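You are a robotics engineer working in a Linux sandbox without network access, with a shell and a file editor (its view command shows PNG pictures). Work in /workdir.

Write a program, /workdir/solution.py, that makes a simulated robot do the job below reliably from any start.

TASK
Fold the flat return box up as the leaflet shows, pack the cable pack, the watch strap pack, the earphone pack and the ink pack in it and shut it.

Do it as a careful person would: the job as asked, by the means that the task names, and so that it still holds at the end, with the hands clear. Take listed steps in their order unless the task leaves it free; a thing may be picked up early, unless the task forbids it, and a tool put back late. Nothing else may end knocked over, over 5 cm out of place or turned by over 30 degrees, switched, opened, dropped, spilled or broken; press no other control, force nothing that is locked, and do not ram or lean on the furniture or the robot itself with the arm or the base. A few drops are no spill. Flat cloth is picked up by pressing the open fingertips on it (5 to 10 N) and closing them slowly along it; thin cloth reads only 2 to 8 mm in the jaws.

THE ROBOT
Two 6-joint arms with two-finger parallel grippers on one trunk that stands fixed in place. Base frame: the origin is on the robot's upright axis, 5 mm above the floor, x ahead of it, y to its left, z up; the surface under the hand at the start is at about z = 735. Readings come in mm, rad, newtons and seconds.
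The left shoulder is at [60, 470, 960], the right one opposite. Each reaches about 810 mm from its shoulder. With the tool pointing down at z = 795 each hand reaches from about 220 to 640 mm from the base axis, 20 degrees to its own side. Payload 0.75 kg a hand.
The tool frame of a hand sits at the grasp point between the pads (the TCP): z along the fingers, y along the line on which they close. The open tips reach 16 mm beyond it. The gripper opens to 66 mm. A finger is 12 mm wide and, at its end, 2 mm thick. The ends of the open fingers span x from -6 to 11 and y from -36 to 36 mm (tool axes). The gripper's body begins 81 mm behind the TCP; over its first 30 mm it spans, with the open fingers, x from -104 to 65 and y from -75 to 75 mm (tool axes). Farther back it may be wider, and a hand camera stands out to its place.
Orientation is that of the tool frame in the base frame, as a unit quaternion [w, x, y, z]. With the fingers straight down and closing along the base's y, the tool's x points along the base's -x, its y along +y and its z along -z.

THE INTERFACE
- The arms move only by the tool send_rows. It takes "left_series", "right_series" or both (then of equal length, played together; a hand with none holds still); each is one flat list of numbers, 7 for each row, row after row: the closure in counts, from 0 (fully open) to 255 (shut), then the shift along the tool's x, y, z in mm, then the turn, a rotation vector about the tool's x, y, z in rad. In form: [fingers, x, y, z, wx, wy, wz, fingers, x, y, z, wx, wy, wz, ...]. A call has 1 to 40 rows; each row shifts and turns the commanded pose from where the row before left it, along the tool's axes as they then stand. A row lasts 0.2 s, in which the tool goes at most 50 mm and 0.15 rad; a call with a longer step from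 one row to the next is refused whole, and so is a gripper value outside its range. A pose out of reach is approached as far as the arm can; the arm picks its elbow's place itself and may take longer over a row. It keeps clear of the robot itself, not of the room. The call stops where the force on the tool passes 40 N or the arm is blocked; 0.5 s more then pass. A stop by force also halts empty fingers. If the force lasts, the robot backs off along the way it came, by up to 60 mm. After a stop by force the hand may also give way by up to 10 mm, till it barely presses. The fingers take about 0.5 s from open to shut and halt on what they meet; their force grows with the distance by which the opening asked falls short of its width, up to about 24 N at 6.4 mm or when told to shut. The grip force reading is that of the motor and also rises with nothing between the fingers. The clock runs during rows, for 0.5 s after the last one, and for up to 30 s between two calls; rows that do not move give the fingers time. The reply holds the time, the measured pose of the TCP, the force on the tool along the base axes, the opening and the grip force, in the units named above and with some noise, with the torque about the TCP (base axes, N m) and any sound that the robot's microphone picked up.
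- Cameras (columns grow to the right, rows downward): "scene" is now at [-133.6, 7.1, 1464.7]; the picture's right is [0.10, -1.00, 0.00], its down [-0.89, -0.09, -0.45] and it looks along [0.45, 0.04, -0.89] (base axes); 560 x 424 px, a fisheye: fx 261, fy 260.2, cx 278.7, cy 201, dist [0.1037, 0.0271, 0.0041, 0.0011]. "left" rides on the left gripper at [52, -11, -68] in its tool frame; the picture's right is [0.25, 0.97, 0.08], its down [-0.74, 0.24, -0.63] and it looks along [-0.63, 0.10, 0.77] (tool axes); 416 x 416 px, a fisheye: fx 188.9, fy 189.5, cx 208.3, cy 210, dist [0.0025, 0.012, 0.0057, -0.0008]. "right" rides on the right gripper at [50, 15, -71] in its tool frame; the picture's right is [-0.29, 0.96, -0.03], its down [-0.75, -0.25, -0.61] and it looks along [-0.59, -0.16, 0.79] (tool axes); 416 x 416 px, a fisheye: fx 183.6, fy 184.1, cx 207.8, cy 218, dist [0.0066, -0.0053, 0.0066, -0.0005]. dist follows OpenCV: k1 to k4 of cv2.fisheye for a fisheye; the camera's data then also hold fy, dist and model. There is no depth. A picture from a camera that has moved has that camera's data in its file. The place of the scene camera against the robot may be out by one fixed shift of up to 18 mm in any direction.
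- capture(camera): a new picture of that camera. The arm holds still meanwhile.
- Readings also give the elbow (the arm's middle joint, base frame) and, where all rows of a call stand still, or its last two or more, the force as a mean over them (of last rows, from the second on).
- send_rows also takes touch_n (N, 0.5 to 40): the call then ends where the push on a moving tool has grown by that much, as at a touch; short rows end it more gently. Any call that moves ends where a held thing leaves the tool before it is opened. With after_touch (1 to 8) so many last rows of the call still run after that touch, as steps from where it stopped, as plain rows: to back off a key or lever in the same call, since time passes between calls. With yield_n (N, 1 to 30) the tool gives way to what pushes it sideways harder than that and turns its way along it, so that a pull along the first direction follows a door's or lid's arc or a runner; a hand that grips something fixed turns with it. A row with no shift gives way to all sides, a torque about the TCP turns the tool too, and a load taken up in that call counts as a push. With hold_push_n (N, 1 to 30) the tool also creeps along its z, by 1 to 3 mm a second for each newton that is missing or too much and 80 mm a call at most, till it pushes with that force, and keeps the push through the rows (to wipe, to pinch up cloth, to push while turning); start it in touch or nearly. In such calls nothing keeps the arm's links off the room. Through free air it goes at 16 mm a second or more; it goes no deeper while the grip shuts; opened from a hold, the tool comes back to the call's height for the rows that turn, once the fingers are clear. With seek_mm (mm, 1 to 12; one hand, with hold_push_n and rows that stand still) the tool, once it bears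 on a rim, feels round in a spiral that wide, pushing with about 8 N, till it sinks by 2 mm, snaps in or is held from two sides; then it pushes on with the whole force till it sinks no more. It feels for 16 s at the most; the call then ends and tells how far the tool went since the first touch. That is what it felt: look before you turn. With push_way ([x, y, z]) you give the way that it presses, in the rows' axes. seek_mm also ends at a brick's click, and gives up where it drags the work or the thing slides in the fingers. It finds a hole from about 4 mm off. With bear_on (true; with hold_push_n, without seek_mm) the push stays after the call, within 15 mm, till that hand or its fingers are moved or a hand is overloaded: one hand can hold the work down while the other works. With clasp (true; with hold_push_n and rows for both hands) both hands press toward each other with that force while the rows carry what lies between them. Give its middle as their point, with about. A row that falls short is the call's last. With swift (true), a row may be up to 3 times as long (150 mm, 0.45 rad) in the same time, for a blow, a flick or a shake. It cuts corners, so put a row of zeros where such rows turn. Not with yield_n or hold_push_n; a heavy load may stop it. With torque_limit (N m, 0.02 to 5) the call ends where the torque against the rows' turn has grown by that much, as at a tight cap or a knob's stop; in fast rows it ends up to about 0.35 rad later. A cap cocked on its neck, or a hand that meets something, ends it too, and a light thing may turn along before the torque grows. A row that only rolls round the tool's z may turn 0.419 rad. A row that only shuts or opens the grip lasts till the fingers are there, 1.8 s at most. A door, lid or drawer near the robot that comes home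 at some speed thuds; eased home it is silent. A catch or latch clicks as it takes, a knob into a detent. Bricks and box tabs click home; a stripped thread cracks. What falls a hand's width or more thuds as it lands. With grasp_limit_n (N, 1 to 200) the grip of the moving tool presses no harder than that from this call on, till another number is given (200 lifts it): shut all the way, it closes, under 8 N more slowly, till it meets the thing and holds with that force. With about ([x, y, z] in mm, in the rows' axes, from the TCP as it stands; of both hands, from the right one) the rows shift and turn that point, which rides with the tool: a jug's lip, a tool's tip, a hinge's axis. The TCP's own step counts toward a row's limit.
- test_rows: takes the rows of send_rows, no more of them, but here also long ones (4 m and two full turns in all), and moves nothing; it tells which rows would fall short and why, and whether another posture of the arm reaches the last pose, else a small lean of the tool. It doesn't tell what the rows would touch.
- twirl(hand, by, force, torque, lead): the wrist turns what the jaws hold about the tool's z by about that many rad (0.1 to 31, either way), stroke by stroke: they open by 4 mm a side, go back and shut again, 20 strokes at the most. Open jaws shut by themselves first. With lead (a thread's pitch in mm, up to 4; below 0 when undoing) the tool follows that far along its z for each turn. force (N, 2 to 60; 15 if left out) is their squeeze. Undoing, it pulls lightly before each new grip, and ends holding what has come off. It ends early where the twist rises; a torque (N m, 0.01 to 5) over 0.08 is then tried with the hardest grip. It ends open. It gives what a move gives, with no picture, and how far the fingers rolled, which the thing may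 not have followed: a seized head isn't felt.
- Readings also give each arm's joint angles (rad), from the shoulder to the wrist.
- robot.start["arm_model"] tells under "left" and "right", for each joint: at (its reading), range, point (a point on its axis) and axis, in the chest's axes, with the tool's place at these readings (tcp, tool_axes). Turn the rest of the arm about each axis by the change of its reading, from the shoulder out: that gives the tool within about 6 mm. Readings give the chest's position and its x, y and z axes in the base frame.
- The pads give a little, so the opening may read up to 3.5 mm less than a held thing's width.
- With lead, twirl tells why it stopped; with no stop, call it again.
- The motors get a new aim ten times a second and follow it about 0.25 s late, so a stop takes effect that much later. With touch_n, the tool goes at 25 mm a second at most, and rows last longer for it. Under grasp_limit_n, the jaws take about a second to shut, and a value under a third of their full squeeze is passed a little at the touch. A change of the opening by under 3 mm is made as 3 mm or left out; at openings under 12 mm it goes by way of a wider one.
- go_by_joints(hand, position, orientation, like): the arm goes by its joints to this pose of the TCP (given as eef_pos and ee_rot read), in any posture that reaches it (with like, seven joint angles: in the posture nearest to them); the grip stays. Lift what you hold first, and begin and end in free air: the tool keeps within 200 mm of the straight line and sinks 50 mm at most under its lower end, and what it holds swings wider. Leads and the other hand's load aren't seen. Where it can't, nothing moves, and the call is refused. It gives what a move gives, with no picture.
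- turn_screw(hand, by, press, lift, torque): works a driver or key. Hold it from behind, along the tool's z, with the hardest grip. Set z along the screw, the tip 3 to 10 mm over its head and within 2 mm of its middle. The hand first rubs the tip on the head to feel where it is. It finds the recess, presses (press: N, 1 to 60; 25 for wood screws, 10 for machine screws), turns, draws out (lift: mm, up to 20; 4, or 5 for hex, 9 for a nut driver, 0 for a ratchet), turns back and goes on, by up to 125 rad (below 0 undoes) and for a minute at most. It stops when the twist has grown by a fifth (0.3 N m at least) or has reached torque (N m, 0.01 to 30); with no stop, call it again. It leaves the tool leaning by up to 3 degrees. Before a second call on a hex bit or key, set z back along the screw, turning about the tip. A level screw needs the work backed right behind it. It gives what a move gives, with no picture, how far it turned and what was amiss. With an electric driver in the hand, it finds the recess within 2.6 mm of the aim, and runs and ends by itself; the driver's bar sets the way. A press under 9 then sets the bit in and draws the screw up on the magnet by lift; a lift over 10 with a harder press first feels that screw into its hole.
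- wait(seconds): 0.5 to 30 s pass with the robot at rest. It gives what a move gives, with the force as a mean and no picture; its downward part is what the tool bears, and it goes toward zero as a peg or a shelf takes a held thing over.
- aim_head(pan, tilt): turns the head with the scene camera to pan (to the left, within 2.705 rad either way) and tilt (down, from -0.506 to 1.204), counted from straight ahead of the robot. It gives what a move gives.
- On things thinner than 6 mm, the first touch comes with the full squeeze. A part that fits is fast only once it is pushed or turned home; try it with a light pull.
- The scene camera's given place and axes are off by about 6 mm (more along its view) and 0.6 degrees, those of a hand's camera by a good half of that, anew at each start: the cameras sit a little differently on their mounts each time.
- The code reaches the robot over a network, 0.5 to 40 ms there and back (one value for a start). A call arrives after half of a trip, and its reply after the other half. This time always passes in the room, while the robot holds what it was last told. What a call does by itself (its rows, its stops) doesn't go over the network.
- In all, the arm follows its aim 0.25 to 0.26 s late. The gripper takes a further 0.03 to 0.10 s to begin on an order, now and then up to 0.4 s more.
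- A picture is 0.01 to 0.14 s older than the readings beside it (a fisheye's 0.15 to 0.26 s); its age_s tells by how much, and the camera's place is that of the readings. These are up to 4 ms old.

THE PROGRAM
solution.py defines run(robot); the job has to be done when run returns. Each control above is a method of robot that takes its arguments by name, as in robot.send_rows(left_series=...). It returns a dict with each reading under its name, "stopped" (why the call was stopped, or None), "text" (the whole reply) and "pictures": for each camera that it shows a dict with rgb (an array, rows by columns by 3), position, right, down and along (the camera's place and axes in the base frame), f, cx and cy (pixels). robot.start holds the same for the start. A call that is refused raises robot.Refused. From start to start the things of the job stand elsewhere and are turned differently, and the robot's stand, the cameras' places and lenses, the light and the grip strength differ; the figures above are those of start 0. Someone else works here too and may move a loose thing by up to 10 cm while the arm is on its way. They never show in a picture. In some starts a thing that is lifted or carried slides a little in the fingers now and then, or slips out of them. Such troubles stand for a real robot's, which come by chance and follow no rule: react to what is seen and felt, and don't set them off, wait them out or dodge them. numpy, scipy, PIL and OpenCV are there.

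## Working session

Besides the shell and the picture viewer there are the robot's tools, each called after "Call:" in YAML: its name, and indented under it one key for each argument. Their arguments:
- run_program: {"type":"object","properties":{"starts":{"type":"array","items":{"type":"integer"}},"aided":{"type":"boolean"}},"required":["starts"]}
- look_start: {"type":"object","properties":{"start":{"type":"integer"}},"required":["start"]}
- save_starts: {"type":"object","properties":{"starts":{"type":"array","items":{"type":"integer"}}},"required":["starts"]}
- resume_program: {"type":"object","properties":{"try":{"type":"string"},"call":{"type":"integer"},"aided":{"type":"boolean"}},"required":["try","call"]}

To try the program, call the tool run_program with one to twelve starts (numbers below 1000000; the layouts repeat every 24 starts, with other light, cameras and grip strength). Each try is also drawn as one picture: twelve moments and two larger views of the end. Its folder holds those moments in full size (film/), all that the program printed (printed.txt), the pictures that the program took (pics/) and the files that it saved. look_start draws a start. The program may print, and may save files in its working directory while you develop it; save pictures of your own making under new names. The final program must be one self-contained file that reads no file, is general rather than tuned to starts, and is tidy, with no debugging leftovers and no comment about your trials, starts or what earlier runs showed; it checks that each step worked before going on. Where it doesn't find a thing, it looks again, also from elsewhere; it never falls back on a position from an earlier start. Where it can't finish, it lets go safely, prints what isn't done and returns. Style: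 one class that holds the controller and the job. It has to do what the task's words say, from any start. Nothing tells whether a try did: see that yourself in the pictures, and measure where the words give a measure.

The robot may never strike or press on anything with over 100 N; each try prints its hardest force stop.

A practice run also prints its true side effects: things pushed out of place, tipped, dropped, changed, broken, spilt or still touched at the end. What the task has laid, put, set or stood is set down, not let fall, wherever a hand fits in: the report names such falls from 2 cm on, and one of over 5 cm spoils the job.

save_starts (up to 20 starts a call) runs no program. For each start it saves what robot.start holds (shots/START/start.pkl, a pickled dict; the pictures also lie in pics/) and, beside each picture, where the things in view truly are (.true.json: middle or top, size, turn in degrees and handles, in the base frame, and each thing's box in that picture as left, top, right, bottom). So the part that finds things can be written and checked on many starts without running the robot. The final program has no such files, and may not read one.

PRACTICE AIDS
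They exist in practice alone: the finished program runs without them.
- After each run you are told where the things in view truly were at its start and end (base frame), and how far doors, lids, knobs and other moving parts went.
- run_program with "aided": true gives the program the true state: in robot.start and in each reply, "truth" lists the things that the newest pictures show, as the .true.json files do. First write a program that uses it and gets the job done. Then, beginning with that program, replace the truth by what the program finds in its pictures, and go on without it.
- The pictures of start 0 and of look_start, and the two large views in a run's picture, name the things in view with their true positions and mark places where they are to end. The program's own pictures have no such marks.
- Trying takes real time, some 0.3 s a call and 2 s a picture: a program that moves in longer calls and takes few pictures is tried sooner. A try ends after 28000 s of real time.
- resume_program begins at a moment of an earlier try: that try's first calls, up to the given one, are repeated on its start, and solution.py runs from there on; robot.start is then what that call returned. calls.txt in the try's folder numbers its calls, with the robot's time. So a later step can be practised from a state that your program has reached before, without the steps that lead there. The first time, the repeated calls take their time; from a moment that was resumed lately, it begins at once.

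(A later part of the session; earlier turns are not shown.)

```bash
cd /workdir; ls; ls dev; wc -l dev/*.py; cat dev/kin.py; cat dev/rb.py
```

```text
cal.pkl
cal4.pkl
dev
geo.py
last.sh
mont.py
mosaic.npy
pics
runs
shots
solution.py
start0
t1.py
t2.py
t3.py
t4.py
t5.py
t6.py
t7.py
t8.py
t9.py
truth.py
v
__pycache__
ex.py
flatfit.py
geo.py
kin.py
mont.py
plot.py
rb.py
rb0.py
  370 dev/ex.py
   33 dev/flatfit.py
   11 dev/geo.py
   44 dev/kin.py
   16 dev/mont.py
   16 dev/plot.py
   94 dev/rb.py
   24 dev/rb0.py
  608 total
import numpy as np
from scipy.spatial.transform import Rotation as Rot
np.set_printoptions(precision=2,suppress=True,linewidth=200)
USED=[0,1,3,4,5,6]
DOWN=np.diag([-1.,1,-1])
def V(*a): return np.array(a,float)
def unit(v): v=np.asarray(v,float); return v/np.linalg.norm(v)
def quatR(q): return Rot.from_quat([q[1],q[2],q[3],q[0]]).as_matrix()
def rotv(w):
    a=float(np.sqrt(w[0]**2+w[1]**2+w[2]**2))
    if a<1e-12: return np.eye(3)
    x,y,z=w[0]/a,w[1]/a,w[2]/a; K=np.array([[0,-z,y],[z,0,-x],[-y,x,0]])
    return np.eye(3)+np.sin(a)*K+(1-np.cos(a))*K@K
def logR(R): return Rot.from_matrix(R).as_rotvec()
def Rx(a): return rotv([np.radians(a),0,0])
def Ry(a): return rotv([0,np.radians(a),0])
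def Rz(a): return rotv([0,0,np.radians(a)])
class Arm:
    def __init__(s,start,h):
        m=start['arm_model'][h]; c=np.array(start['chest position']); A=np.array(start['chest axes']).T
        s.q0=np.array(m['at'])[USED]; s.range=np.array(m['range'])[USED]
        s.pt=np.array(m['point'])[USED]@A.T+c; s.ax=np.array([unit(a) for a in np.array(m['axis'])[USED]@A.T])
        s.p0=A@m['tcp']+c; u,_,v=np.linalg.svd(A@np.array(m['tool_axes']).T); s.R0=u@v
    def chain(s,q):
        R=np.eye(3);t=np.zeros(3);P=[];A=[]
        for i in range(6):
            P.append(R@s.pt[i]+t);A.append(R@s.ax[i])
            Ri=rotv(s.ax[i]*(q[i]-s.q0[i])); t=t+R@(s.pt[i]-Ri@s.pt[i]); R=R@Ri
        return R@s.p0+t,R@s.R0,np.array(P),np.array(A)
    def fk(s,q): return s.chain(q)[:2]
    def jac(s,q):
        p,R,P,A=s.chain(q); return p,R,np.r_[np.cross(A,p-P).T,A.T]
    def ik(s,p,R,q):
        q=np.array(q,float); W=V(1,1,1,200,200,200)
        for _ in range(60):
            pp,RR,J=s.jac(q); e=np.r_[p-pp,logR(R@RR.T)]*W
            if np.linalg.norm(e)<0.01: break
            J=J*W[:,None]; d=np.linalg.solve(J.T@J+4*np.eye(6),J.T@e); d*=min(1,0.4/np.abs(d).max())
            q=np.clip(q+d,s.range[:,0],s.range[:,1])
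        return q,np.linalg.norm(e)
def grav(a,q):
    p,R,Pt,A=a.chain(q)
    ms=[(1,0.8,Pt[1]*.3+Pt[2]*.7),(2,0.32,Pt[2]*.6+Pt[4]*.4),(3,0.41,Pt[2]*.15+Pt[4]*.85),(4,0.12,Pt[4]*.6+Pt[5]*.4),(5,0.6,p+R@V(-5,0,-100))]
    return np.array([sum(m*9.81e-3*(A[j,1]*(c-Pt[j])[0]-A[j,0]*(c-Pt[j])[1]) for k,m,c in ms if k>=j) for j in range(6)])
from kin import *
import pickle,time
H=('left','right')
def true_pose(a,q,c):
    p,R=a.fk(q+c[:6]); B=rotv([c[9],c[10],0]); return B@(p-a.pt[1])+a.pt[1]+c[6:9],B@R
class C:
    def __init__(s,robot,cal=None,state=None):
        s.r=robot; s.last=robot.start; s.log=[]; s.out=open('out.txt','w'); s.n=0
        if state:
            S=pickle.load(open(f'/workdir/runs/{state[0]}/state_{state[1]}.pkl','rb')); s.__dict__.update(S); return
        s.arm={h:Arm(robot.start,h) for h in H}; s.cal=cal or {h:np.zeros(17) for h in H}
        s.cmd={h:s.read(h) for h in H}; s.g={'left':0,'right':0}
        s.lead={h:np.zeros((2,6)) for h in H}
        s.qd={h:s.q(h) for h in H}; s.dir={h:np.zeros(6) for h in H}; s.goal={h:s.pose(h) for h in H}
    def mark(s):
        pickle.dump({k:v for k,v in s.__dict__.items() if k not in('r','last','log','out','tell')},open(f'state_{s.n}.pkl','wb')); s.say('MARK',s.n)
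    def say(s,*a): print(*a,file=s.out,flush=True)
    def call(s,name,**k):
        r=getattr(s.r,name)(**k); s.n+=1
        if 'time_s' in r: s.last=r
        elif 'truth' in r: s.last=dict(s.last,truth=r['truth'])
        return r
    def read(s,h): return np.array(s.last[h+'_eef_pos']),quatR(s.last[h+'_ee_rot'])
    def q(s,h):
        q=np.array(s.last[h+'_joint angles'])[USED]; p,R=s.read(h); pp,RR,J=s.arm[h].jac(q); W=V(10,10,10,1000,1000,1000)
        J=J*W[:,None]; return q+np.linalg.solve(J.T@J+np.eye(6)*1500**2,J.T@(np.r_[p-pp,logR(R@RR.T)]*W))
    def pose(s,h): return true_pose(s.arm[h],s.q(h),s.cal[h])
    def ik(s,h,p,R,q):
        a=s.arm[h];c=s.cal[h];B=rotv([c[9],c[10],0]); q,e=a.ik(B.T@(p-a.pt[1]-c[6:9])+a.pt[1],B.T@R,q+c[:6]); return q-c[:6],e
    def rows(s,h,path):
        out=[]
        for p,R,g in path:
            q,e=s.ik(h,p,R,s.qd[h])
            if e>1: s.say('unreachable',h,p,round(e,1),q)
            s.dir[h]=np.clip(s.dir[h]+(q-s.qd[h])/0.001,-1,1); s.qd[h]=q; s.goal[h]=(p,R); s.g[h]=g
            u=(s.dir[h]+1)/2; G=grav(s.arm[h],q); s.qc=q+(s.lead[h][0]-V(2.5,2.8*G[1],9.5,5,3,3.5)/1000)*(1-u)+(s.lead[h][1]+V(2.5,9.5,9.5,5,3,3.5)/1000)*u
            pc,Rc=s.arm[h].fk(s.qc); p0,R0=s.cmd[h]; out.append([g,*(R0.T@(pc-p0)),*logR(R0.T@Rc)]); s.cmd[h]=(pc,Rc)
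        return out
    def play(s,paths,**k):
        n=max(len(p) for p in paths.values()); rows={h:s.rows(h,p+[p[-1]]*(n-len(p))) for h,p in paths.items()}
        K=[int(max(max(np.linalg.norm(R[i][1:4])/49,np.linalg.norm(R[i][4:])/.148) for R in rows.values()))+1 for i in range(n)]; n=sum(K)
        rows={h:[[r[0],*(rotv(V(*r[4:])*j/k).T@r[1:4]/k),*(V(*r[4:])/k)] for r,k in zip(R,K) for j in range(k)] for h,R in rows.items()}
        for i in range(0,n,40):
            s.call('send_rows',**{h+'_series':[float(x) for r in R[i:i+40] for x in r] for h,R in rows.items()},**k)
            for l in s.last['text'].split('\n'):
                if not l.startswith(('left_','right_','time','chest','head','stops so far','left joints allow','right joints allow')): s.say('   >>',l)
            if s.last['stopped']:
                for h in paths: s.cmd[h]=s.read(h); s.qd[h]=s.q(h); s.goal[h]=s.pose(h)
                for h in H:
                    if h not in paths:
                        s.cmd[h]=s.read(h)
                        if np.any(s.F[h]): s.play({h:[(*s.goal[h],s.g[h],s.F[h]*k) for k in(.5,1)]})
                break
        for h in paths: assert np.linalg.norm(s.err(h))<30,(h,s.err(h),s.q(h),s.qd[h])
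        s.log.append(('move',s.n,dict(s.goal),dict(s.cmd),{h:s.pose(h) for h in H},s.last))
    def line(s,a,b,step=30,turn=0.11):
        (p0,R0,g0),(p,R,g)=a,b; w=logR(R0.T@R)
        n=int(max(1,np.ceil(np.linalg.norm(p-p0)/step),np.ceil(np.linalg.norm(w)/turn)))
        return [(p0+(p-p0)*i/n,R0@rotv(w*i/n),g0+(g-g0)*i/n) for i in range(1,n+1)]
    def path(s,h,pts,step=30,turn=0.11):
        a=(*s.goal[h],s.g[h]);P=[]
        for b in pts: b=(V(*b[0]),b[1],b[2] if len(b)>2 and b[2] is not None else a[2]); P+=s.line(a,b,step,turn); a=b
        return P
    def move(s,h,p,R,g=None,step=30,wait=0,**k):
        P=s.path(h,[(p,R,g)],step); s.play({h:P+[P[-1]]*wait},**k)
    def err(s,h): return s.pose(h)[0]-s.goal[h][0]
    def settle(s,h,tol=0.7,n=4):
        for i in range(n):

            if np.linalg.norm(s.err(h))<tol: break
            e=np.clip(s.qd[h]-s.q(h),-.015,.015)
            for j in range(6):
                if abs(s.dir[h][j])>.9: k=int(s.dir[h][j]>0); s.lead[h][k,j]+=e[j]*.8; s.lead[h][1-k,j]+=e[j]*.5
                if abs(e[j])>.001: s.dir[h][j]=np.sign(e[j])
            s.move(h,*s.goal[h])
    def touch(s,h,step=1.,f=3,n=12):
        p,R=s.goal[h]; e0=s.err(h)[2]
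        for i in range(n):
            p=p-V(0,0,step); s.move(h,p,R); s.tell('   touch z=%.1f'%s.pose(h)[0][2],h)
            if s.err(h)[2]-e0>f or s.last[h+'_contact_force'][2]>6: break
    def pic(s,c):
        r=s.call('capture',camera=c); s.log.append(('pic',s.n,c,r['pictures'][c],s.last))
        import cv2; cv2.imwrite(f'p{s.n:04d}_{c}.png',r['pictures'][c]['rgb'][:,:,::-1]); return r['pictures'][c]
    def save(s): pickle.dump(s.log,open('log.pkl','wb'))
    def truth(s): return {t['name'].replace('flat return box','').strip():t for t in s.last.get('truth',[])}
    def box(s):
        T=s.truth(); b=T['']; a=b['yaw']
        if 'right side' in T and 'left side' in T: d=V(*T['right side']['pivot'])-T['left side']['pivot']; a=np.degrees(np.arctan2(d[1],d[0]))
        return V(*b['centre'])-V(0,0,1.5),Rz(a)
    def tell(s,tag,h):
        T=s.truth(); b=T.get('',{})
        s.say(s.n,tag,'err',s.err(h).round(1),'F',s.last[h+'_contact_force'],'gap',s.last[h+'_finger_gap'],'box',b.get('centre'),b.get('yaw'),b.get('tilt'),' '.join(''.join(w[0] for w in k.split())+'=%.0f'%t['now'] for k,t in sorted(T.items()) if abs(t.get('now',0))>.5))
def tool(z,y):
    z=unit(z); y=unit(V(*y)-z*(z@V(*y))); return np.c_[np.cross(y,z),y,z]
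```

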